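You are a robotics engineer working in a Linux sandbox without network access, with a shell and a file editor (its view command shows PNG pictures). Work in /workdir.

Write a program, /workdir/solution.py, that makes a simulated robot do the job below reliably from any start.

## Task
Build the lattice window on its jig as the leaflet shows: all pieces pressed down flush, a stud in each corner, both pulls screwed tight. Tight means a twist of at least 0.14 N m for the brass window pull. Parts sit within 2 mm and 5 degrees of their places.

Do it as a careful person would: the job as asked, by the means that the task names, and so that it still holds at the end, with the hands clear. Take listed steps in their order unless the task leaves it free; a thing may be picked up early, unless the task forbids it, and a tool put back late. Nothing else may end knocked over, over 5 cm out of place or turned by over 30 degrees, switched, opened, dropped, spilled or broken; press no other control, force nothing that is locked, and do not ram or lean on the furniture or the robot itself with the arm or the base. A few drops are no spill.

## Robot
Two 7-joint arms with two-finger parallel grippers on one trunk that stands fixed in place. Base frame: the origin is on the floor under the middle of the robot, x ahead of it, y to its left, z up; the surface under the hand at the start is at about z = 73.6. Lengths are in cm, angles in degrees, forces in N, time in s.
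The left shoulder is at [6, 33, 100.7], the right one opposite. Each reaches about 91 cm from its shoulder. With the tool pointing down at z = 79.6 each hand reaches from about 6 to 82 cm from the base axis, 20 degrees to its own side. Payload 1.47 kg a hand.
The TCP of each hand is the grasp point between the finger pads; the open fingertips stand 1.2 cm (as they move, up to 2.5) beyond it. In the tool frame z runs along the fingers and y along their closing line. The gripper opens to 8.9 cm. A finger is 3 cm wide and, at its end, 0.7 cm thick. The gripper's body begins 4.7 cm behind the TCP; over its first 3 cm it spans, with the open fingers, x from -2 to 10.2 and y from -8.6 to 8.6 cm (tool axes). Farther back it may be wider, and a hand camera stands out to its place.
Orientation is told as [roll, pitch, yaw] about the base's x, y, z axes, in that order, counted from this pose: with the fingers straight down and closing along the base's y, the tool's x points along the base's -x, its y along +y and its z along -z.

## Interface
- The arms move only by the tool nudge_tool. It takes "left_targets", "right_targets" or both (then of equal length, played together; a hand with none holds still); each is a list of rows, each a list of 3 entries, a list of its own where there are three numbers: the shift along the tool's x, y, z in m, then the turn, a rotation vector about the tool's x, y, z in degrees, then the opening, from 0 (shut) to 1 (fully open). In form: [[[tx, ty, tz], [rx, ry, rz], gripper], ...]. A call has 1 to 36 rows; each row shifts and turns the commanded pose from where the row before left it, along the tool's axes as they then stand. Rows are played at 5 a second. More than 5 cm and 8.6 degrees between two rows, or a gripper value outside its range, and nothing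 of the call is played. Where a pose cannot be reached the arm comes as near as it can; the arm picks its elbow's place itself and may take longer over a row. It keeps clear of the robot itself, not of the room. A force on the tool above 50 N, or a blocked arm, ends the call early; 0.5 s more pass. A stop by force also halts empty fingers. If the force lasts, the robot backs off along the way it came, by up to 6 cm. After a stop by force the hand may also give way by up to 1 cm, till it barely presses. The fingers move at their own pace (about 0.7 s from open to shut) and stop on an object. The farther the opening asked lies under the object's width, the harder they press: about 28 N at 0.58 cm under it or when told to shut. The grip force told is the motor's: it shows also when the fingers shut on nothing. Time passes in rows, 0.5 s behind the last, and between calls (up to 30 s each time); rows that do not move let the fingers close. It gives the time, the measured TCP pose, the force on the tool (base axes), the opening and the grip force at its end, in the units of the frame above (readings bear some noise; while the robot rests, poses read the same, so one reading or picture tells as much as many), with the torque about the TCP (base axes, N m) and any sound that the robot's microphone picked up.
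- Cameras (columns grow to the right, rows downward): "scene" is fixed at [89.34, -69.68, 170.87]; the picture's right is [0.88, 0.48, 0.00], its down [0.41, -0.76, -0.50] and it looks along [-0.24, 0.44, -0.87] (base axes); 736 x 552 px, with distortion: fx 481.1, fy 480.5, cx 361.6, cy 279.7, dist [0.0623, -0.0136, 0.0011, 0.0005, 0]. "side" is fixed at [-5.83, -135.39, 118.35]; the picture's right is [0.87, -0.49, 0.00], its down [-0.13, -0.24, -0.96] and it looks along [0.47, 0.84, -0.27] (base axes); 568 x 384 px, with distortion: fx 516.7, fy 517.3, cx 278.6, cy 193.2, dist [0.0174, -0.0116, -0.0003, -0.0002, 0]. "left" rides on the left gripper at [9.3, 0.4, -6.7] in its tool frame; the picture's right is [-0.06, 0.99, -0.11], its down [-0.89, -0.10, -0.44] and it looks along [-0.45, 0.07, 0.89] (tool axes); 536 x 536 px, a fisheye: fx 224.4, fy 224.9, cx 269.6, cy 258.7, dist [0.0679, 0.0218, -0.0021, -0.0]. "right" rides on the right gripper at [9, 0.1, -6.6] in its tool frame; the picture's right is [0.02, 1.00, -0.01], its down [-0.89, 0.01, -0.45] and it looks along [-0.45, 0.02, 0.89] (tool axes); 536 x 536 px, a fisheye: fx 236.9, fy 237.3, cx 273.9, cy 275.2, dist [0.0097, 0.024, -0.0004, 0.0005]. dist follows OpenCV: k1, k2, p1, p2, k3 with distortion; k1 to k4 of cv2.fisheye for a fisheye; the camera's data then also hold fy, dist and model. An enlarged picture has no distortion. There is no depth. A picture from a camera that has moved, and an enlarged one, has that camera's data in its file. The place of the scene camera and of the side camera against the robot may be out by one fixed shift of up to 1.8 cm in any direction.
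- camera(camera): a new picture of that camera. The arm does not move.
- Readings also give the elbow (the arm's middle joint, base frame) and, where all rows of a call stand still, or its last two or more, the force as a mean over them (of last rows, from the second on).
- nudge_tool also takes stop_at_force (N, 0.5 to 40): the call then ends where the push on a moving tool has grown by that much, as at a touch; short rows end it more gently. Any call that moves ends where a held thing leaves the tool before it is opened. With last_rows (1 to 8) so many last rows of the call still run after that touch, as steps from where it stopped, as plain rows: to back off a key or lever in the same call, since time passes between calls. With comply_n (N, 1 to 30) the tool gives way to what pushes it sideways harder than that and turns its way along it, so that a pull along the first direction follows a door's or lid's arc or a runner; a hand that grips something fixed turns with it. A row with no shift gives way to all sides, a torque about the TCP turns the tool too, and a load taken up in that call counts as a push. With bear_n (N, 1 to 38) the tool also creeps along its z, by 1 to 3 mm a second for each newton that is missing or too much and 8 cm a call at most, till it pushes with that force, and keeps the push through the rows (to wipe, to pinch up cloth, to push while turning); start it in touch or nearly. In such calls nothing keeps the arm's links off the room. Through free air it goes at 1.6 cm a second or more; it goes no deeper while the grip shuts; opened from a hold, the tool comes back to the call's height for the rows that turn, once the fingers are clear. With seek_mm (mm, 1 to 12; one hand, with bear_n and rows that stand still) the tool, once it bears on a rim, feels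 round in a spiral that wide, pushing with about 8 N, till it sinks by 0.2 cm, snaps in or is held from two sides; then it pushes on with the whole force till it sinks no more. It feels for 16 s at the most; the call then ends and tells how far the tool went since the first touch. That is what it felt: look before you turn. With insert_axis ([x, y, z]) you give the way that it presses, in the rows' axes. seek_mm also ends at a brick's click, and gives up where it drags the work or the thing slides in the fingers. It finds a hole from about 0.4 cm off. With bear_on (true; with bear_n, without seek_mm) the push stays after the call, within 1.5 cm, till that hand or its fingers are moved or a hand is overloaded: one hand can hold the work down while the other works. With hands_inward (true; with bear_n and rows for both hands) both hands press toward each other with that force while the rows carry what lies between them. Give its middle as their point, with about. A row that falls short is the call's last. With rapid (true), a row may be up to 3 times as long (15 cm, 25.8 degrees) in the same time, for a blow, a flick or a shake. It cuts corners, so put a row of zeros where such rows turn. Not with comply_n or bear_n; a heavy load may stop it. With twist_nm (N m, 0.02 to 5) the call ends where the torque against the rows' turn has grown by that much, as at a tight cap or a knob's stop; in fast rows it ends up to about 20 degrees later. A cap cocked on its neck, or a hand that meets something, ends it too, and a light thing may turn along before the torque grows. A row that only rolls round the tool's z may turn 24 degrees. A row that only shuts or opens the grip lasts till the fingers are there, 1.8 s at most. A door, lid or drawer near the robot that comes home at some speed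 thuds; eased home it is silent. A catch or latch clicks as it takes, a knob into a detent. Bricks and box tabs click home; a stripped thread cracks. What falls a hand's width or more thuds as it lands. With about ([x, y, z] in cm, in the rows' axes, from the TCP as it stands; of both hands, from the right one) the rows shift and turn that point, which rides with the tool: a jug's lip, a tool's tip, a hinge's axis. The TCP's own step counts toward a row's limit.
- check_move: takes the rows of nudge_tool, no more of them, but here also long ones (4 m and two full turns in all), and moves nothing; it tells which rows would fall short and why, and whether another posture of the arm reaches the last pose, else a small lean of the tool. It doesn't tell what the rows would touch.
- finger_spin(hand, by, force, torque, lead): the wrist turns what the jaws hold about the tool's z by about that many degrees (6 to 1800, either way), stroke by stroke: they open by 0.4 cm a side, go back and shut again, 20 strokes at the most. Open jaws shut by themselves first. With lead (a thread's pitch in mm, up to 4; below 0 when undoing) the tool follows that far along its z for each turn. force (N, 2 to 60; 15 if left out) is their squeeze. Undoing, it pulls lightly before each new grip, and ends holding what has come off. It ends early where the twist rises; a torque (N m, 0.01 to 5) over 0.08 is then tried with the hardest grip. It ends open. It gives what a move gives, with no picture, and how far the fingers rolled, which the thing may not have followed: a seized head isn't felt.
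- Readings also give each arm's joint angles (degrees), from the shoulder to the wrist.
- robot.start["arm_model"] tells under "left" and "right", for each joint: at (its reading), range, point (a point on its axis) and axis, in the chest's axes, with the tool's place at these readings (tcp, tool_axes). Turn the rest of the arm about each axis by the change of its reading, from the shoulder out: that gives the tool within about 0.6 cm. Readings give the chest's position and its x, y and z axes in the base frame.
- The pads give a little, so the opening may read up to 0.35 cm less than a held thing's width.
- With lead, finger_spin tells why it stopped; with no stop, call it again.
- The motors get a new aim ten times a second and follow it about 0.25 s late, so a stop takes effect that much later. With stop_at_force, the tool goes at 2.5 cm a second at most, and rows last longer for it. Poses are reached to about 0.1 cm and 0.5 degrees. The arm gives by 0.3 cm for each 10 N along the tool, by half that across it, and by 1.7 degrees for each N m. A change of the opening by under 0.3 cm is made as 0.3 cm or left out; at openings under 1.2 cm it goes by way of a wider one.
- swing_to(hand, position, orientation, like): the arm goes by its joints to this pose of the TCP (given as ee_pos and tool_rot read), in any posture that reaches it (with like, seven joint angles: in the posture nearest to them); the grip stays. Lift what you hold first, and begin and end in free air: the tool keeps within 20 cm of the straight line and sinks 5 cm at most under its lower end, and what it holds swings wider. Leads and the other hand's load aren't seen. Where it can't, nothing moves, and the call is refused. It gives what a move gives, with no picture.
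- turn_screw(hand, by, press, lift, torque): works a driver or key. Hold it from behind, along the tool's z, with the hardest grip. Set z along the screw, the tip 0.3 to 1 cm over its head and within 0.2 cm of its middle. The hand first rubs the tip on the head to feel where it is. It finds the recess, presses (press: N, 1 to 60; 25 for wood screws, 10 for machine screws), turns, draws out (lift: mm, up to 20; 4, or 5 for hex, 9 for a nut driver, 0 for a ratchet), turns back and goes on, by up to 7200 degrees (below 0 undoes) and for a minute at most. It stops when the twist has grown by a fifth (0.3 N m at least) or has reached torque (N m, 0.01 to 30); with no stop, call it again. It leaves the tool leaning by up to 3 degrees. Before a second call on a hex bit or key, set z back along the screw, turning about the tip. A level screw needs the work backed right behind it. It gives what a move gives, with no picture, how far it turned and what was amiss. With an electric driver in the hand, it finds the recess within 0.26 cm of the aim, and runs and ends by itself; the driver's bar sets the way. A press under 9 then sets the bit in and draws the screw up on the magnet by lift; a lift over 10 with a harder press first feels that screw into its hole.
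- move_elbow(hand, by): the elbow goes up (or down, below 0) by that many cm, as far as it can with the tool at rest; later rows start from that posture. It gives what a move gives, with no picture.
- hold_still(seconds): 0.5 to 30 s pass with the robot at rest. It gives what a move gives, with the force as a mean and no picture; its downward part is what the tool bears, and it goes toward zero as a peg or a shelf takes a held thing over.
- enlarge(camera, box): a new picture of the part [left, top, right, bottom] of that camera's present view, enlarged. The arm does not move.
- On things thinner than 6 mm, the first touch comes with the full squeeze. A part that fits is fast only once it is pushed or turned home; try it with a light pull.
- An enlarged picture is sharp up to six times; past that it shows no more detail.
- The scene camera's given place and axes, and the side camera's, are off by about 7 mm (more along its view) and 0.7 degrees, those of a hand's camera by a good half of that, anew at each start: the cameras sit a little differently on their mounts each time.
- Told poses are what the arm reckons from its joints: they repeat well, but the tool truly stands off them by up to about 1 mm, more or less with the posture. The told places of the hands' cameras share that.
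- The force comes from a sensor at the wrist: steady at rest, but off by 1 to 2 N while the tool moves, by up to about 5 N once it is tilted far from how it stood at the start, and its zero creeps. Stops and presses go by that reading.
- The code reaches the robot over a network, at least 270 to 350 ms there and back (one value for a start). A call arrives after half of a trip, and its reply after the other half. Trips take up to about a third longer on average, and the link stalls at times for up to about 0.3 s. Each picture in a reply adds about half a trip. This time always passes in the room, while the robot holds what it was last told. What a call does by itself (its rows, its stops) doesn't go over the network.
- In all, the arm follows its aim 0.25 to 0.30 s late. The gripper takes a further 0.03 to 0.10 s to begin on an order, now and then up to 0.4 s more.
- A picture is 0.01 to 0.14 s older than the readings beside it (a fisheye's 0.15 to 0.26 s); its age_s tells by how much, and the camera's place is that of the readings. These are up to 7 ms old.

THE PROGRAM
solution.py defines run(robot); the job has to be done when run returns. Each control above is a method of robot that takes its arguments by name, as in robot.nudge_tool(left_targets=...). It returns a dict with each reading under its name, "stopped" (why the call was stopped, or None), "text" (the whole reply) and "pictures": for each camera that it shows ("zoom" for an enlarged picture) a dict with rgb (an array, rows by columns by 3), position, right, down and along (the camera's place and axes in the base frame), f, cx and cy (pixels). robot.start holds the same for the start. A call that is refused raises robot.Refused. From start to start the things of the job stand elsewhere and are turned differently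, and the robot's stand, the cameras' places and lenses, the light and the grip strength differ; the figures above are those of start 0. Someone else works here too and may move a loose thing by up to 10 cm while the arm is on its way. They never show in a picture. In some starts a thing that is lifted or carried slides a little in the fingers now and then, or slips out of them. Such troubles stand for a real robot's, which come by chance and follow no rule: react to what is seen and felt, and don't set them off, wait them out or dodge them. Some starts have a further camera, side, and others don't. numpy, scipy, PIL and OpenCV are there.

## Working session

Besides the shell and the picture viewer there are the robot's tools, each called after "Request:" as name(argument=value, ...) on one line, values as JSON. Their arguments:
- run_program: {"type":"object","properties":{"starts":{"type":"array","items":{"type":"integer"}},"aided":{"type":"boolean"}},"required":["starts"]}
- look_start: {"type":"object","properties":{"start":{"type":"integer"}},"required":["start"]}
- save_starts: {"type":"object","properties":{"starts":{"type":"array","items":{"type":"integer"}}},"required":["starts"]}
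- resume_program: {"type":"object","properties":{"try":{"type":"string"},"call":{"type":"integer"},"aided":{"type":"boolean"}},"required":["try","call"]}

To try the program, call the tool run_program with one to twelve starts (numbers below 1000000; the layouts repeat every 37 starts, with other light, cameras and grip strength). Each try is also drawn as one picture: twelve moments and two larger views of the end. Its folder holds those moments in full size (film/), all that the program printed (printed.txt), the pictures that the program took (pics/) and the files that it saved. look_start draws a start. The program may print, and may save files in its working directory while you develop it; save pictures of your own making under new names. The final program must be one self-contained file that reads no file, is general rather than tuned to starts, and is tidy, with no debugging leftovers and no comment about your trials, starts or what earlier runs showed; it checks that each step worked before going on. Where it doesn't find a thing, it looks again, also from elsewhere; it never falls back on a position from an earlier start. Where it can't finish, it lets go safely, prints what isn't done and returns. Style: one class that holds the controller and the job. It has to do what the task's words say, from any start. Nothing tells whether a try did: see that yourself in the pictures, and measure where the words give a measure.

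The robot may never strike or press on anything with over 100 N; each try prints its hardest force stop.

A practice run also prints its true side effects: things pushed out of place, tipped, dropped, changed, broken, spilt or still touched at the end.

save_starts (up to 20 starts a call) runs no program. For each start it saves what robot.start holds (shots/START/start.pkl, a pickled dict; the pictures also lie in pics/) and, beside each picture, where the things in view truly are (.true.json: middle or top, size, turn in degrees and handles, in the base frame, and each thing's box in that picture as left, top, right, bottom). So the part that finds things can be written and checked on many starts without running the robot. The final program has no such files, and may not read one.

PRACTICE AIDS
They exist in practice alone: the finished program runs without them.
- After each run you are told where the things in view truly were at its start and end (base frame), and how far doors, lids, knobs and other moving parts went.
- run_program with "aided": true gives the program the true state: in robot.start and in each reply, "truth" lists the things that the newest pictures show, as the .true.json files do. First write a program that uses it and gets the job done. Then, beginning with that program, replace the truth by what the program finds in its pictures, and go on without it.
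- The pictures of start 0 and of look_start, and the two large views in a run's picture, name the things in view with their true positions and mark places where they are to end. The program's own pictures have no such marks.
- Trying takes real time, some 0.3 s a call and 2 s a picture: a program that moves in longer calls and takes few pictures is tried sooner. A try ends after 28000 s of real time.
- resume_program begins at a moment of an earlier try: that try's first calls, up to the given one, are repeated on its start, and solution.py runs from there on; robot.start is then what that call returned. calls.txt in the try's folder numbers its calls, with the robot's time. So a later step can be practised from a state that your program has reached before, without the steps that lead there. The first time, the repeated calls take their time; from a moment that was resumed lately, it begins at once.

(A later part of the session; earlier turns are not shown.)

```bash
cd /workdir && cat src/h_small.py src/i_job.py
```

```text
    # ------------------------------------------------------------ the studs and pulls

    def turned_grasps(self, thing):
        """The ways in which either hand can take a stud or pull by its head, as it lies."""
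        shape, obstacles, grasps = thing.shape, self.obstacles(thing), []
        for spin, pitch in itertools.product(range(0, 360, 15), range(-180, 180, 5)):
            frame = thing.pose @ tool_pose(shape.head * Z, spin, pitch)
            lean = angle_between(frame[:3, 2], -Z)
            if lean > 63 or abs(frame[2, 1]) > 0.25:
                continue
            strains = {hand: self.strain(hand, frame @ shift(0, 0, -2)) for hand in HANDS}
            for side, depth in shape.grips if min(strains.values()) < np.inf else ():
                hold = tool_pose(shape.head * Z, 0, pitch) @ shift(-side, 0, depth - 2.5)
                pose = thing.pose @ turn(spin * Z) @ hold
                opening, play = self.best_opening(pose, shape.width + 0.1, obstacles)
                cost = 0.03 * lean + 6 * abs(frame[2, 1]) + self.head_cost(side, depth, play)
                grasps += [Record(hand=hand, hold=turn(spin * Z) @ hold, plain_hold=hold, width=shape.width,
                                  opening=opening, cost=cost + strain + self.swing_cost(hand, pose))
                           for hand, strain in strains.items() if play > 0.04 and strain < np.inf]
        best = {}
        for grasp in sorted(grasps, key=lambda grasp: grasp.cost):
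            best.setdefault((grasp.hand, grasp.plain_hold.tobytes()), grasp)
        return list(best.values())

    def swing_cost(self, hand, pose):
        """A small cost for turning the camera away from pointing outwards."""
        return 0.004 * abs(heading(-apply(inverse(pose), self.shoulder(hand))))

    def askew_grasps(self, thing):
        """Grasps at any angle to a lying stud or pull, good only for laying it down elsewhere."""
        obstacles, grasps = self.obstacles(thing), []
        points = corners_of(thing.shape, thing.pose)
        for yaw, pitch, (side, depth) in itertools.product(range(0, 360, 10), (0, 20), thing.shape.grips):
            pose = tool_pose(head_of(thing), yaw, pitch) @ shift(-side, 0, depth - 2.5)
            x, y, z = apply(inverse(pose), points).T
            between = y[(np.abs(x) < 1.7) & (z < 2.6)]
            pose, width = pose @ shift(0, (between.max() + between.min()) / 2, 0), np.ptp(between)
            opening, play = self.best_opening(pose, round(width, 1), obstacles)
            hold = inverse(thing.pose) @ pose
            cost = 0.03 * pitch + width + self.head_cost(side, depth, play)
            grasps += [Record(hand=hand, hold=hold, plain_hold=hold, width=width, opening=opening,
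                              cost=cost + self.strain(hand, pose) + self.swing_cost(hand, pose))
                       for hand in HANDS if play > 0.04]
        return sorted(grasps, key=lambda grasp: grasp.cost)

    def head_cost(self, side, depth, play):
        """A cost for taking a head near the edge of the pads, or with little room."""
        return 0.8 * abs(side) + 3 * max(0, 0.6 - depth) + 40 * max(0, 0.45 - play) ** 2 + self.whim()

    def turned_plan(self, thing, grasps, targets):
        """The best grasp and target for a stud or pull; the fingers may stop it short of a seat."""
        obstacles, best = self.obstacles(thing), Record(cost=np.inf)
        seats = [(target, target.pose @ turn(spin * Z)) for target in targets for spin in target.spins]
        for grasp, (target, seat) in itertools.product(grasps, seats):
            if grasp.cost + target.cost >= best.cost:
                continue
            pose = seat @ grasp.plain_hold
            short = max(0, target.surface + 0.17 - apply(pose, 2.5 * Z)[2] + 1.5 * abs(pose[2, 0]))
            pose, lean = raised(pose, short), np.degrees(np.arccos(np.clip(-pose[2, 2], -1, 1)))
            if short > target.leeway or lean > 63:
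                continue
            cost = (grasp.cost + target.cost + 0.03 * lean + 2 * short
                    + self.strain(grasp.hand, pose) + self.swing_cost(grasp.hand, pose))
            if cost < best.cost:
                opening, play = self.best_opening(raised(pose, 0.2), round(grasp.width, 1) + 0.1, obstacles)
                cost += 40 * max(0, 0.35 - play) ** 2 + self.whim()
                if cost < best.cost and play > 0.2:
                    best = Record(cost=cost, grasp=grasp, target=target, seat=raised(seat, short),
                                  short=short, opening=opening)
        return best

    def window_holes(self, shape):
        return [hole(shape, self.jig @ place, 0, place) for place in self.free(shape)]

    def rack_holes(self, thing):
        """The rack's empty holes; none for a thing that is in one already."""
        tops = [apply(rack.pose, top) for rack in self.loose(RACK) for top in RACK_HOLES]
        if any(norm(apply(thing.pose, thing.shape.pin * Z) - top) < 0.7 for top in tops):
            return []
        heads = [head_of(other) for other in self.others(thing) if other.shape.turned]
        return [hole(thing.shape, shift(*top - thing.shape.pin * Z), 5 + 0.04 * abs(top[1]))
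                for top in tops if all(norm(head - top - Z) > 2.3 for head in heads)]

    def beds(self, thing):
        """Free spots to lay a stud or pull on its side, such that a leaning hand can take it up."""
        shape, obstacles, spots = thing.shape, self.obstacles(thing), []
        leaning = tool_pose(shape.head * Z, 0, -35) @ shift(0.9, 0, -2.4)
        for x, y in itertools.product(range(-9, 4, 3), range(-42, 43, 3)):
            spot = apply(self.jig, [x, y, 0 if abs(y) < 17 else -BOARD])
            if gap_to(obstacles, spot + lathe((0, 0.3), (1.5, 0.3), (3, 0.3))) > 0.25:
                for yaw in range(0, 360, 30):
                    pose = axis_pose(shape, spot + 1.3 * Z, turn(yaw * Z)[:3, 0]) @ leaning
                    cost = min(self.strain(hand, pose) + 3 * self.swing_cost(hand, pose) for hand in HANDS)
                    if cost < 4 and gap_to(obstacles, apply(pose, hand_points(4.0))) > 0.5:
                        spots.append((cost + 0.04 * abs(y) + self.whim(), yaw, *spot))
        beds = []
        for (cost, yaw, *spot), tilt in itertools.product(sorted(spots)[:40], (90, 106)):
            pose = turn(yaw * Z) @ turn(tilt * Y) @ shift(0, 0, -shape.head)
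            pose = shift(*spot) @ raised(pose, -corners_of(shape, pose)[:, 2].min())
            beds.append(Record(pose=pose, place=None, surface=spot[2], leeway=0.55, spins=(0, 180),
                               cost=12 + cost + 0.02 * tilt, mouth=None))
        return beds

    def next_move(self, thing, goals):
        """A move into one of the goals, else to the rack, else onto its side for a better grasp."""
        grasps = self.turned_grasps(thing)
        plan = self.turned_plan(thing, grasps, goals + self.rack_holes(thing))
        if plan.cost > 16:
            grasps += self.askew_grasps(thing) if abs(thing.pose[2, 2]) < 0.6 else []
            plan = min(plan, self.turned_plan(thing, grasps, self.beds(thing)), key=lambda plan: plan.cost)
        return plan

    def skirt(self, hand, goal):
        """Carries a small part round the window, whose cells it could not be fetched out of."""
        start, end = apply(inverse(self.jig), [self.aim[hand][:3, 3], goal[:3, 3]])[:, :2]
        corners = [np.array([-14.5, side * 18.5]) for side in (1, -1)]
        beside = np.array([end[0], np.sign(end[1]) * 18.5])
        routes = [[*way, *last] for count in range(3) for way in itertools.permutations(corners, count)
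                  for last in ([], [beside])]

        def length(route):
            legs = list(zip([start] + route, route + [end]))
            crossed = sum((np.abs(np.linspace(a, b, 40)) < [9, 12.5]).all(1).any() for a, b in legs)
            return sum(norm(b - a) + 1 for a, b in legs) + 100 * crossed

        for point in min(routes, key=length):
            via = shift(*self.jig[:3, :2] @ (point - end)) @ goal
            via[2, 3] = self.table + 9
            if self.stretch(hand, via) < 64:
                self.travel(hand, via, step=3.0)

    def set_turned(self, thing, plan):
        """Carries a held stud or pull to its target and lets go; puts it back if it won't go in."""
        hand, hold, shape, target = plan.grasp.hand, plan.grasp.plain_hold, thing.shape, plan.target
        seat, depth = plan.seat, shape.pin - plan.short
        if target.place is not None:
            self.skirt(hand, seat @ hold)
        if self.travel(hand, raised(seat @ hold, depth + 2.2), step=3.0) or not self.holds(plan.grasp):
            return False
        if target.mouth is not None:
            view = self.look(hand, target.mouth + 1.5 * Z, 80)
            hold = fit_held_turned(view, shape, hold)
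            hidden = grown(silhouette(view, shape.solids, view.tool @ inverse(hold)), 4)
            mouth = find_hole(view, target.mouth, hidden)
            if mouth is not None:
                seat = shift(*mouth - target.mouth) @ seat
        goal = seat @ hold
        self.settle(hand, raised(goal, depth + 0.5))
        threaded = shape is PULL and target.place is not None
        if not (threaded and self.dip(hand, raised(goal, depth - 0.16))):
            self.line(hand, goal, 0.2, rest=1, stop_at_force=4)
            log("  lowered", (self.tool(hand) - goal)[:3, 3], "of", depth, self.reading[hand + "_contact_force"])
            if target.mouth is not None and self.seek(hand, goal, min(0.55, depth - 0.2)) > depth - 0.2:
                self.put_back(hand, thing.pose @ plan.grasp.hold, plan.grasp.opening)
                return False
        held = self.holds(plan.grasp)
        self.release(hand, plan.opening)
        thing.pose = raised(seat, -plan.short)
        return held

    def dip(self, hand, pose):
        """Dips the tip of a held pull into its hole; tells whether it met nothing.

        It is best dropped from there: its thread catches with a jerk, which
        a firm grip would pass on to the window.
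        """
        idle = self.force(hand)
        stopped = self.line(hand, pose, 0.17, rest=3, stop_at_force=4)
        log("  DIP", (self.tool(hand) - pose)[:3, 3], self.force(hand) - idle, bool(stopped))
        return not stopped and norm(self.force(hand) - idle) < 1.3

    def put_back(self, hand, pose, opening):
        """Sets what a hand holds down where it came from."""
        log("PUT BACK")
        self.skirt(hand, pose)
        self.travel(hand, raised(pose, 2.5))
        self.line(hand, pose, 0.2, stop_at_force=4)
        self.release(hand, opening)

    def move_turned(self, thing, plan):
        """Carries out a move of a stud or pull; tells whether it worked."""
        log("move", thing.shape.name, plan.cost, "from", head_of(thing), thing.pose[:3, 2], "to", plan.seat[:3, 3], plan.seat[:3, 2], plan.short, plan.opening)
        moved = self.take(thing, plan.grasp) and self.set_turned(thing, plan)
        if moved and plan.target.place is not None:
            return self.fasten(thing, plan.target.place)
        return moved and self.inspect(thing) or self.forget(thing)

    def fasten(self, thing, place):
        """Presses a stud home or screws a pull tight; tells whether it then is at its proper height."""
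        thing.place, thing.pose = place, self.jig @ place
        if thing.shape is PULL and not self.screw(thing):
            return self.forget(thing)
        return not abs(self.press(thing, thing.shape.height * Z) + 0.08) > FLUSH or self.forget(thing)

    def add_turned(self, shape):
        """Moves one loose stud or pull on towards a hole in the window.

        A pull that already stands in its hole may have taken the thread, and is not lifted.
        """
        for thing, place in itertools.product(self.loose(shape), self.free(shape)):
            x, y, z = apply(inverse(self.jig @ place), head_of(thing)) - shape.head * Z
            if np.hypot(x, y) < 0.4 and z < (0.65 if shape is PULL else 0.2) and thing.pose[2, 2] > 0.96:
                log("LODGED", shape.name, x, y, z)
                return self.fasten(thing, place)
        moves = [(thing, self.next_move(thing, self.window_holes(shape))) for thing in self.loose(shape)]
        thing, plan = min(moves, key=lambda move: move[1].cost)
        if plan.cost == np.inf:
            self.drag(thing)
            return self.forget(thing)
        return self.move_turned(thing, plan)

    def clearing_move(self):
        """A move of a stud or pull that stands on the jig or touches a loose piece, if there is one."""
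        pieces = [part for thing in self.loose(*PIECES) for part in prisms_of(thing)]
        for thing in self.loose(PULL) + self.loose(STUD) if pieces else ():
            touching = gap_to(np.array(pieces), corners_of(thing.shape, thing.pose)) < 0.2
            if self.on_jig(thing) or touching and abs(thing.pose[2, 2]) > 0.3:
                plan = self.next_move(thing, [])
                if plan.cost < (np.inf if self.on_jig(thing) else 22):
                    return thing, plan
        return None

    # ------------------------------------------------------------ screwing a pull in

    def strokes(self, thing):
        """The hand that screws a pull in, its pose at the start of a stroke and the stroke's angle."""
        options = []
        for hand, pitch, span in itertools.product(HANDS, (0, 10, 18, 26), (180, 90, 45)):
            hold = tool_pose((PULL.head + 0.15) * Z, 0, pitch) @ shift(0, 0, -1.8)
            for first in range(0, 360, 10):
                poses = [shift(*thing.pose[:3, 3]) @ turn(angle * Z) @ hold
                         for angle in np.linspace(first, first - span, 7)]
                cost = max(self.strain(hand, pose) for pose in poses) + 0.05 * pitch + 60 / span
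                options.append((cost + 0.2 * (hand != self.active), hand, poses[0], span))
        return min(options, key=operator.itemgetter(0))[1:]

    def twist(self, hand, point):
        """The torque (N m) on a hand about the upright through a point."""
        lever = (self.tool(hand)[:3, 3] - point) / 100
        return self.reading[hand + "_wrist_torque"][2] + np.cross(lever, self.force(hand))[2]

    def stroke(self, hand, start, axis, angle, span):
        """Turns a gripped pull on from an angle, slowly once it binds; gives the angle reached."""
        twist, idle = 0.0, self.twist(hand, axis)
        if all(abs(self.grip(hand, 0.0) - PULL.width) > 0.5 for _ in range(2)):
            return None
        while twist < TIGHT + 0.05 and angle < span:
            if twist < 0.06:
                angles = np.linspace(angle, span, int(span - angle) // 3 + 2)[1:]
                if not self.play(hand, [spun(start, axis, -at) for at in angles], twist_nm=0.08):
                    return span
                angle = norm(turn_of(inverse(start) @ self.tool(hand)))
            angle += 2
            self.play(hand, [spun(start, axis, -angle)] * 3)
            twist = self.twist(hand, axis) - idle
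        return angle

    def screw(self, thing):
        """Turns a pull in, stroke by stroke; tells whether it is tight.

        The sensor's zero drifts as the wrist turns, so the twist that counts
        is the one that vanishes when the fingers open.
        """
        hand, start, span = self.strokes(thing)
        axis = thing.pose[:3, 3].copy()
        log("screw", hand, angle_between(start[:3, 2], -Z), span)
        self.use(hand)
        self.opening[hand] = 3.7
        if self.travel(hand, raised(start, 2.5)) or self.line(hand, start, 0.4, rest=2, stop_at_force=6):
            return False
        angle = total = twist = 0.0
        while twist < TIGHT and total < 6 * 360:
            angle = self.stroke(hand, start, axis, angle, span)
            if angle is None:
                break
            gripped = self.twist(hand, axis)
            self.grip(hand, 3.7)
            twist = gripped - self.twist(hand, axis)
            log("  stroke", total + angle, twist) if abs(twist) > 0.06 or angle < span else None
            back = 45 * (angle // 45) * (twist < TIGHT)
            self.play(hand, [spun(start, axis, min(at, back) - angle) for at in np.arange(0, back + 8, 7.5)])
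            self.realign(hand)
            angle, total = angle - back, total + back
        self.release(hand, 3.7)
        print(f"A pull was turned up to a twist of {twist:.2f} N m.")
        return twist >= TIGHT

    # ------------------------------------------------------------ the whole job

    def let_go(self):
        """Lowers whatever a hand still holds until it rests on something, and opens."""
        for hand in HANDS:
            if self.opening[hand] == 0 and self.reading[hand + "_width"] > 0.4:
                drop = self.table + 2.5 - self.aim[hand][2, 3]
                self.line(hand, raised(self.aim[hand], drop), 0.4, stop_at_force=4)
                self.release(hand, self.reading[hand + "_width"] + 1.2)

    def advance(self):
        """Makes one move in the first step that isn't done; tells whether it worked."""
        shape = next(shape for shape, _ in STEPS if self.free(shape))
        move = self.clearing_move()
        if move:
            return self.move_turned(*move)
        if not self.loose(shape):
            return False
        done = self.add_turned(shape) if shape.turned else self.add_piece(shape)
        return done and self.window_whole()

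    def window_whole(self):
        """Looks whether every part that has been built in is in its place."""
        view = self.look_down(self.active, self.jig[0, 3] - 4, self.jig[1, 3], 27)
        return all(still_there([view], thing, self.others(thing)) for thing in self.built())

    def build_on(self):
        """Brings the window one part further; after a move that fails it looks at everything again."""
        count, self.setbacks = len(self.built()), 0
        for _ in range(24):
            try:
                done = self.advance()
            except self.robot.Refused as refusal:
                print("A move was refused:", refusal)
                done = False
            if not done:
                self.let_go()
                if self.setbacks == MOST_SETBACKS:
                    break
                self.setbacks += 1
                log("SETBACK", self.setbacks)
                print(f"A move for part {count + 1} failed; looking at everything again.")
                self.survey()
            if len(self.built()) > count:
                return True
        return False

    def build(self):
        """Goes through the leaflet's steps in their order, as far as they can be done."""
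        for hand in HANDS:
            self.park(hand)
        if not self.locate_jig():
            print("The jig was not found.")
            return
        self.survey()
        while any(self.free(shape) for shape, _ in STEPS) and self.build_on():
            pass

    def finish(self):
        """Lets go, takes the hands clear and reports."""
        self.let_go()
        for hand in HANDS:
            self.park(hand)
            self.grip(hand, FULL_OPENING)
        left = [f"{len(self.free(shape))} x {shape.name}" for shape, _ in STEPS if self.free(shape)]
        print("Not built in: " + ", ".join(left) + "." if left else "The window is built.")


def run(robot):
    builder = WindowBuilder(robot)
    try:
        builder.build()
    except robot.Refused as refusal:
        print("A move was refused:", refusal)
    finally:
        builder.finish()
```

```bash
cd /workdir && cat src/c_vision.py src/b_models.py
```

```text
# ---------------------------------------------------------------- pictures

def camera_pose(picture):
    pose = shift(*picture["position"])
    axes = np.column_stack([picture["right"], picture["down"], picture["along"]])
    pose[:3, :3] = Rotation.from_matrix(axes).as_matrix()
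    return pose


def make_view(picture):
    """A picture with its camera and a channel and a mask for each material."""
    rgb = cv2.GaussianBlur(picture["rgb"].astype(np.float32), (0, 0), 0.7)
    red, green, blue = cv2.split(rgb)
    high, low = rgb.max(2), rgb.min(2)
    grey = (low > 0.72 * high) & (low > 45)
    if grey.sum() < 100:
        grey = np.ones_like(grey)
    grey &= low >= np.percentile(low[grey], 40)
    blue = blue * float(np.percentile(red[grey] / (blue[grey] + 1), 35))
    green = green * float(np.percentile(red[grey] / (green[grey] + 1), 35))
    tint = np.log(np.dstack([(red + 4) / (blue + 4), (red + 4) / (green + 4)]))
    level = max(float(np.median(low[grey])), 100.0)
    warmth = (red - blue) / (red + blue + 25)
    channels = {"warm": red - blue, "white": low, "dark": -np.minimum(high, 0.8 * level)}
    masks = {"warm": warmth > 0.13, "dark": high < 0.27 * level}
    lens = {key: value for key, value in picture.items() if key != "rgb"}
    pose = camera_pose(picture)
    return Record(lens=lens, told=pose, pose=pose, rgb=rgb, level=level, tint=tint, channels=channels,
                  masks=masks, clear=np.ones(low.shape, bool))


def project(view, points, pose=None):
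    """The pixels at which points of the base frame appear."""
    pose = view.pose if pose is None else pose
    x, y, z = np.moveaxis((np.asarray(points) - pose[:3, 3]) @ pose[:3, :3], -1, 0)
    lens = view.lens
    if lens.get("model") == "fisheye":
        radius = np.hypot(x, y) + 1e-9
        angle = np.minimum(np.arctan2(radius, z), 1.6)
        scale = angle * np.polyval([*lens["dist"][::-1], 1], angle ** 2) / radius
    else:
        scale = 1 / np.maximum(z, 0.05 * np.hypot(x, y) + 1e-6)
        if lens.get("model") == "radial":
            square = np.minimum((x * x + y * y) * scale ** 2, 2)
            scale = scale * (1 + square * (lens["dist"][0] + square * lens["dist"][1]))
    return np.stack([x * scale * lens["f"] + lens["cx"],
                     y * scale * lens.get("fy", lens["f"]) + lens["cy"]], -1)


def sample(image, pixels):
    """An image's values at a list or grid of pixels; zero outside it."""
    pixels = np.asarray(pixels, np.float32)
    if pixels.size == 0:
        return np.zeros(pixels.shape[:-1], np.float32)
    values = cv2.remap(np.asarray(image, np.float32), pixels.reshape(len(pixels), -1, 2),
                       None, cv2.INTER_LINEAR)
    return values.reshape(pixels.shape[:-1] + image.shape[2:])


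def grown(mask, pixels):
    disc = cv2.getStructuringElement(cv2.MORPH_ELLIPSE, (2 * pixels + 1, 2 * pixels + 1))
    return cv2.dilate(mask.astype(np.uint8), disc) > 0


def broad(mask, radius):
    """The parts of a mask into which discs of a radius fit, with a small margin."""
    core = cv2.distanceTransform(mask.astype(np.uint8), cv2.DIST_L2, 5) > radius
    return cv2.distanceTransform((~core).astype(np.uint8), cv2.DIST_L2, 5) < 1.05 * radius


def rim(view, solid, spacing):
    """Points along the outline of a convex solid, and the outline's direction at each."""
    rays = solid - view.pose[:3, 3]
    middle = (rays / norm(rays, axis=1, keepdims=True)).mean(0)
    local = rays @ turn(turn_between(Z, middle))[:3, :3]
    flat = local[:, :2] / np.maximum(local[:, 2:], 1e-3) * 1000
    corners = solid[cv2.convexHull(flat.astype(np.float32), returnPoints=False).ravel()]
    sides = np.roll(corners, -1, 0) - corners
    counts = np.ceil(norm(sides, axis=1) / spacing + 1e-6).astype(int)
    side = np.repeat(np.arange(len(corners)), counts)
    steps = sides[side] / counts[side, None]
    index = np.arange(len(side)) - (np.cumsum(counts) - counts)[side]
    return corners[side] + steps * index[:, None], steps


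def silhouette(view, solids, pose=np.eye(4)):
    mask = np.zeros(view.clear.shape, np.uint8)
    for solid in solids:
        pixels = project(view, rim(view, apply(pose, solid), 1.0)[0])
        cv2.fillPoly(mask, [np.round(pixels * 8).astype(np.int32)], 1, shift=3)
    return mask > 0


def within(view, solids, points):
    """Which points a view shows inside the outline of one of the convex solids."""
    rays = points - view.pose[:3, 3]
    inside = np.zeros(len(points), bool)
    for solid in solids:
        corners, sides = rim(view, solid, 100)
        walls = np.cross(corners - view.pose[:3, 3], sides)
        inside |= (rays @ walls.T > 0.003 * norm(walls, axis=1)).all(1)
    return inside


def match_outline(view, shape, pose, reach, hidden=None):
    """Pairs points on a shape's outline with the picture's edges, within reach (cm) of them."""
    solids = [apply(pose, solid) for solid in shape.solids]
    rims = [rim(view, solid, shape.spacing) for solid in solids]
    steps = np.vstack([step for _, step in rims])
    points = np.vstack([start for start, _ in rims]) + steps / 2
    pixels = project(view, points)
    along = project(view, points + 0.05 * steps) - pixels
    normals = along[:, ::-1] * [1, -1] / (norm(along, axis=1, keepdims=True) + 1e-12)
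    usable = view.clear if hidden is None else view.clear & ~hidden
    keep = sample(silhouette(view, solids), pixels + 2 * normals) < 0.5
    keep &= (sample(usable, pixels) > 0.99) & ~within(view, solids, points)
    points, pixels, normals = points[keep], pixels[keep], normals[keep]
    match = Record(view=view, points=points, pixels=pixels, normals=normals, sought=len(points))
    if not len(points):
        return match
    limit = np.clip(reach * view.lens["f"] / norm(points - view.pose[:3, 3], axis=1), 3, 60)
    offsets = np.arange(-np.ceil(limit.max()) - 2, np.ceil(limit.max()) + 2.1, 0.5)
    lines = pixels[:, None] + offsets[:, None] * normals[:, None]
    profile = sample(view.channels[shape.material], lines)
    valid = sample(usable, lines) > 0.99
    drop = (profile[:, :-4] - profile[:, 4:]) * (valid[:, :-4] & valid[:, 4:])
    before, here, after = drop[:, :-2], drop[:, 1:-1], drop[:, 2:]
    offsets = offsets[3:-3]
    nearness = 1 - 0.6 * (offsets / limit[:, None]) ** 2
    score = here * nearness * ((here >= before) & (here >= after) & (nearness >= 0.4))
    row, best = np.arange(len(points)), score.argmax(1)
    before, here, after = before[row, best], here[row, best], after[row, best]
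    offset = offsets[best] + 0.25 * (after - before) / np.maximum(2 * here - before - after, 1e-3)
    found = (score[row, best] > 0) & (here > max(7, 0.25 * np.percentile(here, 80)))
    match.points = apply(inverse(pose), points[found])
    match.pixels = (pixels + offset[:, None] * normals)[found]
    match.normals = normals[found]
    return match


def misses(match, pose, camera=None):
    """By how many pixels each matched point lies outside its edge."""
    pixels = project(match.view, apply(pose, match.points), camera)
    return ((pixels - match.pixels) * match.normals).sum(1)


def solve(residuals, values, spread, steps=3):
    """Robust least squares on pixel residuals; each value is expected within its spread of zero."""
    values, spread = np.array(values, float), np.maximum(spread, 1e-4)
    for _ in range(steps):
        miss = residuals(values)
        if len(miss) < 6:
            break
        slopes = np.column_stack([(residuals(values + 1e-3 * step) - miss) * 1e3
                                  for step in np.eye(len(values))])
        scale = max(0.7, 1.5 * np.median(np.abs(miss)))
        weights = 0.2 / scale ** 2 / (1 + (miss / (2 * scale)) ** 2) ** 2
        normal = slopes.T @ (slopes * weights[:, None]) + np.diag(spread ** -2.0)
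        values -= np.linalg.solve(normal, slopes.T @ (weights * miss) + values / spread ** 2)
    return values


def fit_outlines(sights, pose, spread, reaches):
    """Refines a pose from (view, shape, hidden mask) triples.

    Also gives the share of the visible outline that lies on edges.
    """
    change = np.zeros(7)

    def residuals(values):
        moved = nudged(pose, values)
        return np.concatenate([misses(match, moved) for match in matches]) + values[6]

    for reach in reaches:
        matches = [match_outline(view, shape, nudged(pose, change), reach, hidden)
                   for view, shape, hidden in sights]
        change = solve(residuals, change, [*spread, 0.15])
    sought = max(sum(match.sought for match in matches), 15)
    return nudged(pose, change), (np.abs(residuals(change)) < 2.5).sum() / sought


# ---------------------------------------------------------------- the kit

HEIGHT = 1.8                                   # of every wooden piece
BOARD = 1.2                                    # the jig's board above the table
FLUSH = 0.25                                   # the most that a seated part may feel proud
TIGHT = 0.22                                   # N m, well over the 0.14 that a pull needs
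MOST_SETBACKS = 9                              # for one part, before the robot gives up
LONG_TEETH = (-11.0, -6.6, -2.2, 2.2, 6.6, 11.0)
SHORT_TEETH = (-6.9, -2.3, 2.3, 6.9)
RACK_HOLES = [(x, 0.0, 2.2) for x in (-12.5, -7.5, -2.5, 2.5, 7.5, 12.5)]


def wooden(name, length, width, height, solids, teeth=()):
    """A wooden shape: origin under its middle, x along it, z up as it is built in."""
    return Record(name=name, length=length, width=width, height=height, solids=solids,
                  teeth=teeth, turned=False, material="warm", spacing=0.4)


def piece(name, length, width):
    """A half-lapped piece; the long ones have their teeth on top, the short ones below."""
    teeth, back, crest = (LONG_TEETH, 0, HEIGHT) if length > 25 else (SHORT_TEETH, HEIGHT, 0)
    half, sides = (teeth[1] - teeth[0]) / 2 - 0.62, (-width / 2, width / 2)
    shoulder = crest + 0.2 * np.sign(back - crest)
    solids = [box((-length / 2, length / 2), sides, (back, HEIGHT / 2))]
    solids += [np.vstack([box((x - half, x + half), sides, (HEIGHT / 2, shoulder)),
                          box((x - half + 0.2, x + half - 0.2), sides, (crest,))]) for x in teeth]
    return wooden(name, length, width, HEIGHT, solids, teeth)


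def turned(name, material, width, pin, head, depths, *sections):
    """A stud or pull: origin at the tip of its pin, z towards its head."""
    return Record(name=name, material=material, width=width, pin=pin, head=head,
                  grips=list(itertools.product((0, -0.9, 0.9), depths)),
                  height=sections[-1][-1][1], solids=[lathe(*rings) for rings in sections],
                  turned=True, spacing=0.2)


def corners_of(shape, pose):
    return apply(pose, np.vstack(shape.solids))


def guide(xs, ys, bevelled_xs, bevelled_ys):
    """The bevelled top of one of the jig's white guides."""
    return np.vstack([box(xs, ys, (0.5,)), box(bevelled_xs, bevelled_ys, (0.8,))])


LONG_FRAME = piece("long frame piece", 30, 2.4)
LONG_BAR = piece("long lattice bar", 30, 1.2)
SHORT_FRAME = piece("short frame piece", 22, 2.4)
SHORT_BAR = piece("short lattice bar", 22, 1.2)
PIECES = (LONG_FRAME, LONG_BAR, SHORT_FRAME, SHORT_BAR)
RACK = wooden("rack", 29, 3.6, 2.2, [box((-14.5, 14.5), (-1.8, 1.8), (0, 2.2))])
STUD = turned("stud", "dark", 1.6, 1.5, 2.0, (0.6, 0.33, 0.08),
              [(0.22, 0), (0.39, 0.3), (0.39, 1.5)],
              [(0.79, 1.5), (0.79, 2.45), (0.58, 2.8), (0.2, 2.95)])
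PULL = turned("pull", "warm", 2.5, 0.8, 2.35, (0.75, 0.3),
              [(0.22, 0), (0.3, 0.1), (0.3, 0.8)], [(1.1, 0.8), (1.1, 1.0)],
              [(0.5, 1.0), (0.5, 1.6)], [(1.02, 1.6), (1.26, 1.85), (1.26, 2.85), (1.02, 3.1)])

MOUTHS = [Record(solids=[lathe((radius, 0))], material="dark", spacing=0.1) for radius in (0.31, 0.4, 0.47)]
LEAFLET = [np.vstack([box((0.4,), (-21, 21), (0.6,)), box((17,), (-21, 21), (27,))])]

# The jig's frame: origin on the middle of its board, x along the short pieces.
QUARTER = [guide((0.62, 3.98), (10, 12), (0.92, 3.68), (10.3, 11.7)),
           guide((5.22, 8.58), (10, 12), (5.52, 8.28), (10.3, 11.7)),
           guide((11.02, 12.02), (8, 14), (11.32, 11.72), (8.3, 13.7))]
END_GUIDE = guide((-11, 11), (15.02, 16.02), (-10.7, 10.7), (15.32, 15.72))
GUIDES = Record(solids=[solid * [a, b, 1] for solid in QUARTER for a in (1, -1) for b in (1, -1)]
                + [END_GUIDE, END_GUIDE * [1, -1, 1]], material="white", spacing=0.4)

# The leaflet's steps in their order: a shape and its places in the jig's frame.
STEPS = [
    (LONG_FRAME, [shift(x, 0, 0) @ turn(90 * Z) for x in (9.8, -9.8)]),
    (LONG_BAR, [shift(x, 0, 0) @ turn(90 * Z) for x in (4.6, 0, -4.6)]),
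    (SHORT_FRAME, [shift(0, y, 0) for y in (-13.8, 13.8)]),
    (SHORT_BAR, [shift(0, y, 0) for y in (-8.8, -4.4, 0, 4.4, 8.8)]),
    (STUD, [shift(x, y, HEIGHT - STUD.pin) for x in (9.8, -9.8) for y in (-13.8, 13.8)]),
    (PULL, [shift(0, y, HEIGHT - PULL.pin) for y in (-13.8, 13.8)]),
]


# ---------------------------------------------------------------- the hand

HANDS = {"right": -1, "left": 1}
DOWN = np.diag([-1.0, 1, -1, 1])
FULL_OPENING = 8.9


def tip_depth(opening):
    """How far the fingertips stand beyond the TCP."""
    return float(np.interp(opening, [0, 1.2, 2.4, 4, 6, 8.9], [2.41, 2.5, 2.5, 2.38, 2.1, 1.2]))


def tool_pose(position, yaw, pitch=0.0):
    """Fingers down; a positive pitch leans the wrist away from the camera's side."""
    return shift(*position) @ turn(yaw * Z) @ turn(pitch * Y) @ DOWN


def hand_solids(opening):
    """The fingers, their links and the gripper's body, in the tool's frame."""
    pad, tip = opening / 2, tip_depth(opening)
    finger = [box((-1.5, 1.5), (pad, pad + 0.7), (tip - 1.1, tip)),
              box((-1.5, 1.5), (pad, pad + 1.25), (tip - 4.3, tip - 1.1)),
              np.vstack([box((-1.5, 1.5), (pad, pad + 1.5), (tip - 4.3,)),
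                         box((-1.0, 1.0), (pad, 6.3 + 0.26 * opening), (-6.5, tip - 7.4))])]
    body = np.vstack([box((-2.2, 2.2), (-5.4, 5.4), (-4.5,)), box((-3.3, 3.3), (-6, 6), (-13,))])
    return [solid * [1, side, 1] for solid in finger for side in (1, -1)] + [body]
```

```bash
cd /workdir && cat src/d_finding.py
```

```text
# ---------------------------------------------------------------- finding things

def plan_grid(xs, ys, z, cell):
    """Points of a level plane; rows run along x and columns along y."""
    x, y = np.meshgrid(np.arange(*xs, cell), np.arange(*ys, cell), indexing="ij")
    return np.stack([x, y, np.full_like(x, z)], -1)


def find_jig(view, height):
    """Searches a view from above for the pattern of white guides on their dark board."""
    cell, half = 0.3, 70
    x, y = view.pose[:2, 3]
    guesses = []
    for z in height + np.array([-1.5, 0, 1.5]):
        grid = plan_grid((x - 42, x + 42), (y - 48, y + 48), z + 0.6, cell)
        plan = sample(view.channels["white"], project(view, grid))
        plan = cv2.morphologyEx(plan, cv2.MORPH_TOPHAT, np.ones((11, 11)))
        plan = cv2.GaussianBlur(plan, (0, 0), 1)
        for yaw in range(-90, 90, 2):
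            pattern = np.zeros((2 * half + 1,) * 2, np.float32)
            for solid in GUIDES.solids:
                corners = apply(turn(yaw * Z), solid)[:, 1::-1] / cell + half
                cv2.fillConvexPoly(pattern, cv2.convexHull(np.round(corners).astype(np.int32)), 1)
            scores = cv2.matchTemplate(plan, pattern, cv2.TM_CCOEFF)
            _, score, _, (column, row) = cv2.minMaxLoc(scores)
            guesses.append((score, *grid[row + half, column + half, :2], z, yaw))
    _, x, y, z, yaw = max(guesses)
    return fit_outlines([(view, GUIDES, None)], shift(x, y, z) @ turn(yaw * Z),
                        [1, 1, 2, 0.5, 0.5, 3], (0.8, 0.5, 0.3, 0.2))


def calibrate(views, jig, height_spread):
    """Finds the jig's pose and how a hand camera truly sits, from views of the guides."""
    values = np.zeros(11)

    def placed(values):
        return nudged(jig, [*values[6:9], 0, 0, values[9]])

    def residuals(values):
        return values[10] + np.concatenate(
            [misses(match, placed(values), nudged(match.view.told, values)) for match in matches])

    for reach in (1.0, 0.7, 0.4, 0.25, 0.15):
        for view in views:
            view.pose = nudged(view.told, values)
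        matches = [match_outline(view, GUIDES, placed(values), reach) for view in views]
        values = solve(residuals, values, [0.4] * 3 + [0.5] * 3 + [2, 2, height_spread, 3, 0.3])
    share = (np.abs(residuals(values)) < 1.5).sum() / max(sum(m.sought for m in matches), 1)
    return placed(values), nudged(np.eye(4), values), share


def agreement(views, images, grid):
    """The mean of per-view images at the points of a grid, and how many views see each point."""
    total, count = np.zeros(grid.shape[:-1], np.float32), np.zeros(grid.shape[:-1], np.float32)
    for view, image in zip(views, images):
        pixels = project(view, grid)
        seen = sample(view.clear, pixels) > 0.99
        total += seen * sample(image, pixels)
        count += seen
    return total / np.maximum(count, 1), count


def sweep(plan, yaws):
    """Yields a plan turned so that each yaw runs along its rows, with the way back."""
    side = int(np.hypot(*plan.shape)) + 2
    for yaw in yaws:
        cos, sin = np.cos(np.radians(yaw)), np.sin(np.radians(yaw))
        back = np.array([[sin, cos, 0], [cos, -sin, 0]])
        back[:, 2] = np.array(plan.shape[::-1]) / 2 - back[:, :2] @ [side / 2, side / 2]
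        flags = cv2.INTER_LINEAR | cv2.WARP_INVERSE_MAP
        yield yaw, cv2.warpAffine(plan, back, (side, side), flags=flags), back


def find_leaflet(views, jig):
    """The middle of the leaflet's lower edge, x pointing behind it; a long dark-to-white step."""
    cell, (x, y, z) = 0.3, jig[:3, 3]
    grid = plan_grid((x + 8, x + 38), (y - 55, y + 55), z - 0.8, cell)
    images = [np.log(np.maximum(view.channels["white"] * ~view.masks["warm"], 90)) for view in views]
    plan = sum(sign * agreement(views, images, grid + 0.5 * sign * X)[0] for sign in (1, -1))
    local = np.abs(apply(inverse(jig), grid))
    plan *= (np.abs(plan) < 1.2) & ((local[..., 0] > 13.5) | (local[..., 1] > 17))
    guesses = []
    for yaw, turned_plan, back in sweep(np.clip(plan, -0.4, 0.4), np.arange(60, 120, 0.75)):
        _, score, _, at = cv2.minMaxLoc(cv2.blur(turned_plan, (int(42 / cell), 2)))
        guesses.append((score, yaw, *(back @ [*at, 1])[::-1] * cell + grid[0, 0, :2]))
    score, yaw, x, y = max(guesses)
    log("leaflet", score, x, y, yaw - 90)
    return shift(x, y, z - BOARD) @ turn((yaw - 90) * Z) if score > 0.12 else None


def covered(view, things, material="warm"):
    """The part of a view that known things of a material fill."""
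    mask = np.zeros(view.clear.shape, bool)
    for thing in things:
        if thing.shape.material == material:
            mask |= silhouette(view, thing.shape.solids, thing.pose)
    return mask


def fill_of(views, shape, pose):
    """The share of a shape's silhouette that shows wood."""
    masks = [silhouette(view, shape.solids, pose) & view.clear for view in views]
    wood = sum((mask & view.masks["warm"]).sum() for view, mask in zip(views, masks))
    return wood / max(sum(mask.sum() for mask in masks), 50)


def rolled(shape, pose, quarters):
    """A piece's pose after it is rolled by quarter turns on the plane that it lies on."""
    height = shape.width if quarters % 2 else shape.height
    return pose @ shift(0, 0, height / 2) @ turn(90 * quarters * X) @ shift(0, 0, -shape.height / 2)


def quarters_of(pose):
    """By how many quarter turns a piece lies rolled."""
    return int(round(heading([pose[2, 2], pose[2, 1]]) / 90)) % 4


def fit_wooden(views, shape, pose, others, level=True, reaches=(0.8, 0.4, 0.2)):
    """Fits a wooden thing near a pose; gives the pose and a score from 0 to 1."""
    line = apply(pose, np.outer(np.linspace(-0.5, 0.5, 9) * shape.length, X))
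    views = [view for view in views if sample(view.clear, project(view, line)).mean() > 0.2]
    views = sorted(views, key=lambda view: norm((view.pose - pose)[:2, 3]))[:4]
    if not views:
        return pose, 0.0
    sights = [(view, shape, grown(covered(view, others), 1)) for view in views]
    spread = [1, 1, 0.05, 0.2, 0.1, 4] if level else [1, 1, 1, 12, 5, 5]
    pose, share = fit_outlines(sights, pose, spread, reaches)
    return pose, share * fill_of(views, shape, pose)


def wood_guesses(views, shapes, known, xs, ys, floor):
    """Places where rectangles of the shapes match the wood seen just above a floor, best first."""
    cell = 0.2
    grid = plan_grid(xs, ys, floor + HEIGHT / 2, cell)
    plan = agreement(views, [view.masks["warm"] for view in views], grid)[0] ** 3
    plan *= 1 - 0.65 * agreement(views, [covered(view, known) for view in views], grid)[0] ** 3
    guesses = []
    for yaw, turned_plan, back in sweep(plan, np.arange(0, 180, 1.5)):
        for shape in shapes:
            length, width = int(shape.length / cell) | 1, int(shape.width / cell + 0.5) | 1
            inner, wider, longer = (cv2.boxFilter(turned_plan, -1, size, normalize=False) for size in
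                                    ((length, width), (length, width + 8), (length + 14, width)))
            score = (inner / (length * width) - 0.8 * (wider - inner) / (8 * length)
                     - 0.5 * (longer - inner) / (14 * width))
            while True:
                _, best, _, (u, v) = cv2.minMaxLoc(score)
                if best < 0.3:
                    break
                score[max(v - 8, 0):v + 9, max(u - 60, 0):u + 61] = 0
                x, y = (back @ [u, v, 1])[::-1] * cell + grid[0, 0, :2]
                guesses.append((best, shape, shift(x, y, floor) @ turn(yaw * Z)))
    return [guess[1:] for guess in sorted(guesses, key=lambda guess: -guess[0])]


def coincide(shape, pose, thing):
    """Whether a wooden shape at a pose would largely lie inside a known thing."""
    if thing.shape.turned:
        return False
    line = np.outer(np.linspace(-0.5, 0.5, 15) * shape.length, X) + shape.height / 2 * Z
    local = np.abs(apply(inverse(thing.pose) @ pose, line) - thing.shape.height / 2 * Z)
    return (local < [thing.shape.length / 2, thing.shape.width / 2 + 0.5, 1.4]).all(1).mean() > 0.35


def unmoved(thing, earlier):
    """Whether a piece lies upright just where it lay before."""
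    ends = np.outer([-0.5, 0.5], thing.shape.length * X)
    local = np.abs(apply(inverse(earlier.pose) @ thing.pose, ends))
    return (np.abs(local - ends[1]) < [0.5, 0.25, 0.3]).all() and not quarters_of(earlier.pose)


def find_wooden(views, wanted, known, xs, ys, floor, level=True):
    """Finds as many of the wanted wooden shapes as the views show, level or lying anyhow."""
    wanted, found, tried = list(wanted), [], []
    shapes = list({shape.name: shape for shape in wanted}.values())
    for shape, guess in wood_guesses(views, shapes, known, xs, ys, floor) if wanted else []:
        spare = [index for index, other in enumerate(wanted) if other is shape]
        rivals = known + found + [thing for thing in tried if thing.shape is shape]
        if not spare or len(tried) > 5 or any(coincide(shape, guess, thing) for thing in rivals):
            continue
        reaches = (0.8, 0.4, 0.2) if level else (1.2, 0.9, 0.6, 0.4, 0.2)
        fits = [fit_wooden(views, shape, rolled(shape, guess, quarters), known + found, level, reaches)
                for quarters in ([0] if level or shape is RACK else np.arange(0, 4, 0.5))]
        pose, score = max(fits, key=lambda fit: fit[1] - 0.03 * bool(quarters_of(fit[0])))
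        log("  wood", shape.name, pose[:3, 3], heading(pose[:3, 0]), np.array([f[1] for f in fits])) if score < 0.7 or not level else None
        taken = any(coincide(shape, pose, thing) for thing in known + found)
        if score > (0.58 if level else 0.65) and not taken:
            found.append(Record(shape=shape, pose=pose, place=None))
            del wanted[spare[0]]
        else:
            tried.append(Record(shape=shape, pose=guess))
    return found


def yellowness(view, things):
    """How much yellower each pixel on a wooden thing's top is than that wood; NaN elsewhere."""
    image = np.full(view.clear.shape, np.nan)
    for shape, pose in [(thing.shape, thing.pose) for thing in things if not thing.shape.turned]:
        face = box((-0.5, 0.5), (-0.5, 0.5), (1,)) * [shape.length - 0.3, shape.width - 0.3, shape.height]
        top = silhouette(view, [face], pose) & view.clear & view.masks["warm"]
        if top.sum() > 50 and not quarters_of(pose):
            yellow = view.tint[top] @ [1, -3]
            image[top] = np.fmin(image[top], yellow - np.median(yellow))
    return image


def evidence(view, shape, others):
    """For each pixel, from -1 to 1, how much it looks like a stud or a pull."""
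    if shape is STUD:
        shade = -view.channels["dark"] + 1.5 * np.maximum(view.channels["warm"] - 14, 0)
        image = np.clip((0.36 * view.level - shade) / (0.16 * view.level), -1, 1)
        regions, _ = ndimage.label(image < 0.3)
        glints = (np.bincount(regions.ravel()) < (0.11 * view.lens["f"]) ** 2)[regions]
        image[glints & (regions > 0) & (view.channels["warm"] < 30)] = 0.3
        greenness = -cv2.GaussianBlur(view.tint[..., 1], (0, 0), view.lens["f"] / 400)
        image = np.minimum(image, np.maximum((0.1 - greenness) / 0.06, -1))
        dark = cv2.GaussianBlur(np.where(view.clear, image, 1), (0, 0), view.lens["f"] / 150) > -0.3
        image = np.where(broad(dark, 0.1 * view.lens["f"]), np.minimum(image, 0.21), image)
    else:
        image = np.where(view.masks["warm"], 1.0, -1.0)
        image[view.masks["dark"] & (view.channels["warm"] < 18)] = -0.2
    explained = grown(covered(view, others, shape.material), int(1 + view.lens["f"] / 250))
    image = np.where(explained, np.minimum(image, 0.1), image)
    if shape is PULL:
        yellow = yellowness(view, others)
        pulls = [other for other in others if other.shape is PULL]
        bare = ~np.isnan(yellow) & ~grown(covered(view, pulls), 2)
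        image[bare] = np.clip((yellow[bare] - 0.18) / 0.12, -1, 1)
    return (image * view.clear).astype(np.float32)


def still_there(views, thing, others):
    """Whether views show a thing where it belongs; true also where they don't show that spot."""
    shape, alike = thing.shape, []
    for view in sorted(views, key=lambda view: norm((view.pose - thing.pose)[:2, 3]))[:2]:
        looks = evidence(view, shape, others) > 0 if shape.turned else view.masks["warm"]
        solids = shape.solids[-1:] if shape.turned else shape.solids
        alike.extend(looks[silhouette(view, solids, thing.pose) & view.clear])
    log("  THERE?", shape.name, len(alike), np.mean(alike)) if len(alike) and np.mean(alike) < (0.5 if shape.turned else 0.85) else None
    return len(alike) < 100 or np.mean(alike) > (0.25 if shape.turned else 0.6)


def head_of(thing):
    return apply(thing.pose, thing.shape.head * Z)


def axis_pose(shape, head, axis):
    """The pose of a stud or pull with its head at a point and its axis along a direction."""
    return (shift(*head) @ turn(heading(axis) * Z) @ turn(angle_between(Z, axis) * Y)
            @ shift(0, 0, -shape.head))


def pixel_size(view, point):
    """How many cm a pixel of an enlarged view covers at a point."""
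    local = apply(inverse(view.pose), point)
    return norm(local) * max(local[2] / norm(local), 0.3) ** 1.5 / view.lens["f"]


def support(views, images, shape, pose):
    """The evidence inside a small shape's silhouette, as square cm a view."""
    vertices = corners_of(shape, pose)
    cuts = np.cumsum([len(solid) for solid in shape.solids])[:-1]
    total = 0.0
    for view, image in zip(views, images):
        pixels = project(view, vertices)
        left, top = np.clip(pixels.min(0), 0, None).astype(int)
        right, bottom = np.clip(pixels.max(0) + 2, 0, None).astype(int)
        patch = image[top:bottom, left:right]
        if patch.size:
            mask = np.zeros(patch.shape, np.uint8)
            for part in np.split(((pixels - [left, top]) * 8).astype(np.int32), cuts):
                cv2.fillConvexPoly(mask, cv2.convexHull(part), 1, shift=3)
            total += (patch * mask).sum() * view.pixel ** 2
    return total / len(views)


def contrast(view, image, shape, pose):
    """From 0 to 1, how much more a silhouette looks like its shape than the band around it does."""
    inside = silhouette(view, shape.solids, pose)
    band = grown(inside, int(np.clip(0.6 / view.pixel, 3, 30))) & ~inside
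    if not inside.any():
        return 0.0
    return (image[inside] > -0.5).mean() - (image[band] > 0.2).mean()


def fit_turned(views, shape, head, others, table):
    """Finds how a stud or pull lies whose head is near a point; gives its pose and a score."""
    images = [evidence(view, shape, others) for view in views]
    for view in views:
        view.pixel = pixel_size(view, head)
    vertices = np.vstack(shape.solids)

    def worth(head, axis):
        pose = axis_pose(shape, head, axis)
        sunk = max(0, table - 0.15 - apply(pose, vertices)[:, 2].min())
        return support(views, images, shape, pose) - 2 * sunk, head, axis

    def climb(best, sizes, leaning=True):
        for size in sizes:
            sideways = turn(turn_between(Z, best[2]))[:3, :2].T if leaning else ()
            for move, lean in [(way, 0) for way in (X, Y, Z)] + [(0, way) for way in sideways]:
                for sign in (size, -size):
                    axis = best[2] + sign * lean
                    trial = worth(best[1] + sign * move, axis / norm(axis))
                    if trial[0] > best[0]:
                        best = trial
                        break
        return best

    axes = [Z, -Z] + [(turn(yaw * Z) @ turn(tilt * Y))[:3, 2]
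                      for tilt in (40, 85, 135) for yaw in range(0, 360, 45)]
    fine, value = (0.2, 0.15, 0.1, 0.1, 0.06, 0.04, 0.03, 0.02), operator.itemgetter(0)
    head = climb(worth(head, Z), (0.6, 0.4, 0.3))[1]
    trials = sorted((climb(worth(head, axis), (0.4, 0.3, 0.2)) for axis in axes), key=value)
    leaning = max((climb(trial, fine) for trial in trials[-4:]), key=value)
    standing = max((climb(worth(leaning[1], axis), fine, False) for axis in (Z, -Z)), key=value)
    pose = axis_pose(shape, *(standing if standing[0] > 0.965 * leaning[0] else leaning)[1:])
    return pose, float(np.mean([contrast(view, image, shape, pose) for view, image in zip(views, images)]))


def track_turned(view, image, shape, pose):
    """Shifts a stud or pull sideways onto its evidence; gives the pose and a score."""
    view.pixel = pixel_size(view, pose[:3, 3])
    for size, way in itertools.product((0.2, 0.2, 0.1, 0.05, 0.025, 0.012), (X, Y)):
        pose = max((shift(*sign * size * way) @ pose for sign in (0, 1, -1)),
                   key=lambda trial: support([view], [image], shape, trial))
    return pose, contrast(view, image, shape, pose)


def fit_held_turned(view, shape, hold):
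    """How the hand truly holds a stud or pull, if it has plainly slid in the fingers."""
    guess = view.tool @ inverse(hold)
    pose, share = fit_outlines([(view, shape, None)], guess, [0.4, 0.03, 0.1, 0.5, 6, 0],
                               (0.6, 0.4, 0.25, 0.12))
    log("  in hand", (inverse(guess) @ pose)[:3, 3], turn_of(inverse(guess) @ pose), share)
    return inverse(pose) @ view.tool if share > 0.7 and norm((pose - guess)[:3, 3]) > 0.25 else hold


def find_hole(view, mouth, hidden):
    """Where a view shows the mouth of a hole that is expected at a point; None if nowhere."""
    pose, share = max((fit_outlines([(view, disc, hidden)], shift(*mouth), [0.4, 0.4, 0, 0, 0, 0],
                                    (0.6, 0.4, 0.2, 0.1)) for disc in MOUTHS), key=lambda fit: fit[1])
    log("  hole", pose[:3, 3] - mouth, share, "view", view.index)
    return pose[:3, 3] if share > 0.6 else None


def turned_guesses(views, shape, known, xs, ys, table):
    """Points that look like the head of a stud or pull from several views, best first."""
    cell = 0.2
    images = [evidence(view, shape, known) for view in views]
    size, guesses = shape.width / cell, []
    for height in np.arange(0.8, 5.7, 0.6):
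        grid = plan_grid(xs, ys, table + height, cell)
        plan, count = agreement(views, images, grid)
        plan = ((plan + 1) / 2) ** 2
        score = cv2.GaussianBlur(plan, (0, 0), 0.25 * size) - cv2.GaussianBlur(plan, (0, 0), 0.8 * size)
        score *= np.interp(count, [0, 1, 2], [0, 0.5, 1])
        peaks = (score == ndimage.maximum_filter(score, 11)) & (score > 0.13)
        guesses += zip(score[peaks], grid[peaks])
    heads = []
    for score, head in sorted(guesses, key=lambda guess: -guess[0]):
        if all(norm((head - other) * [1, 1, 0.5]) > 0.9 * shape.width for _, other in heads):
            heads.append((score, head))
    return heads[:25]
```

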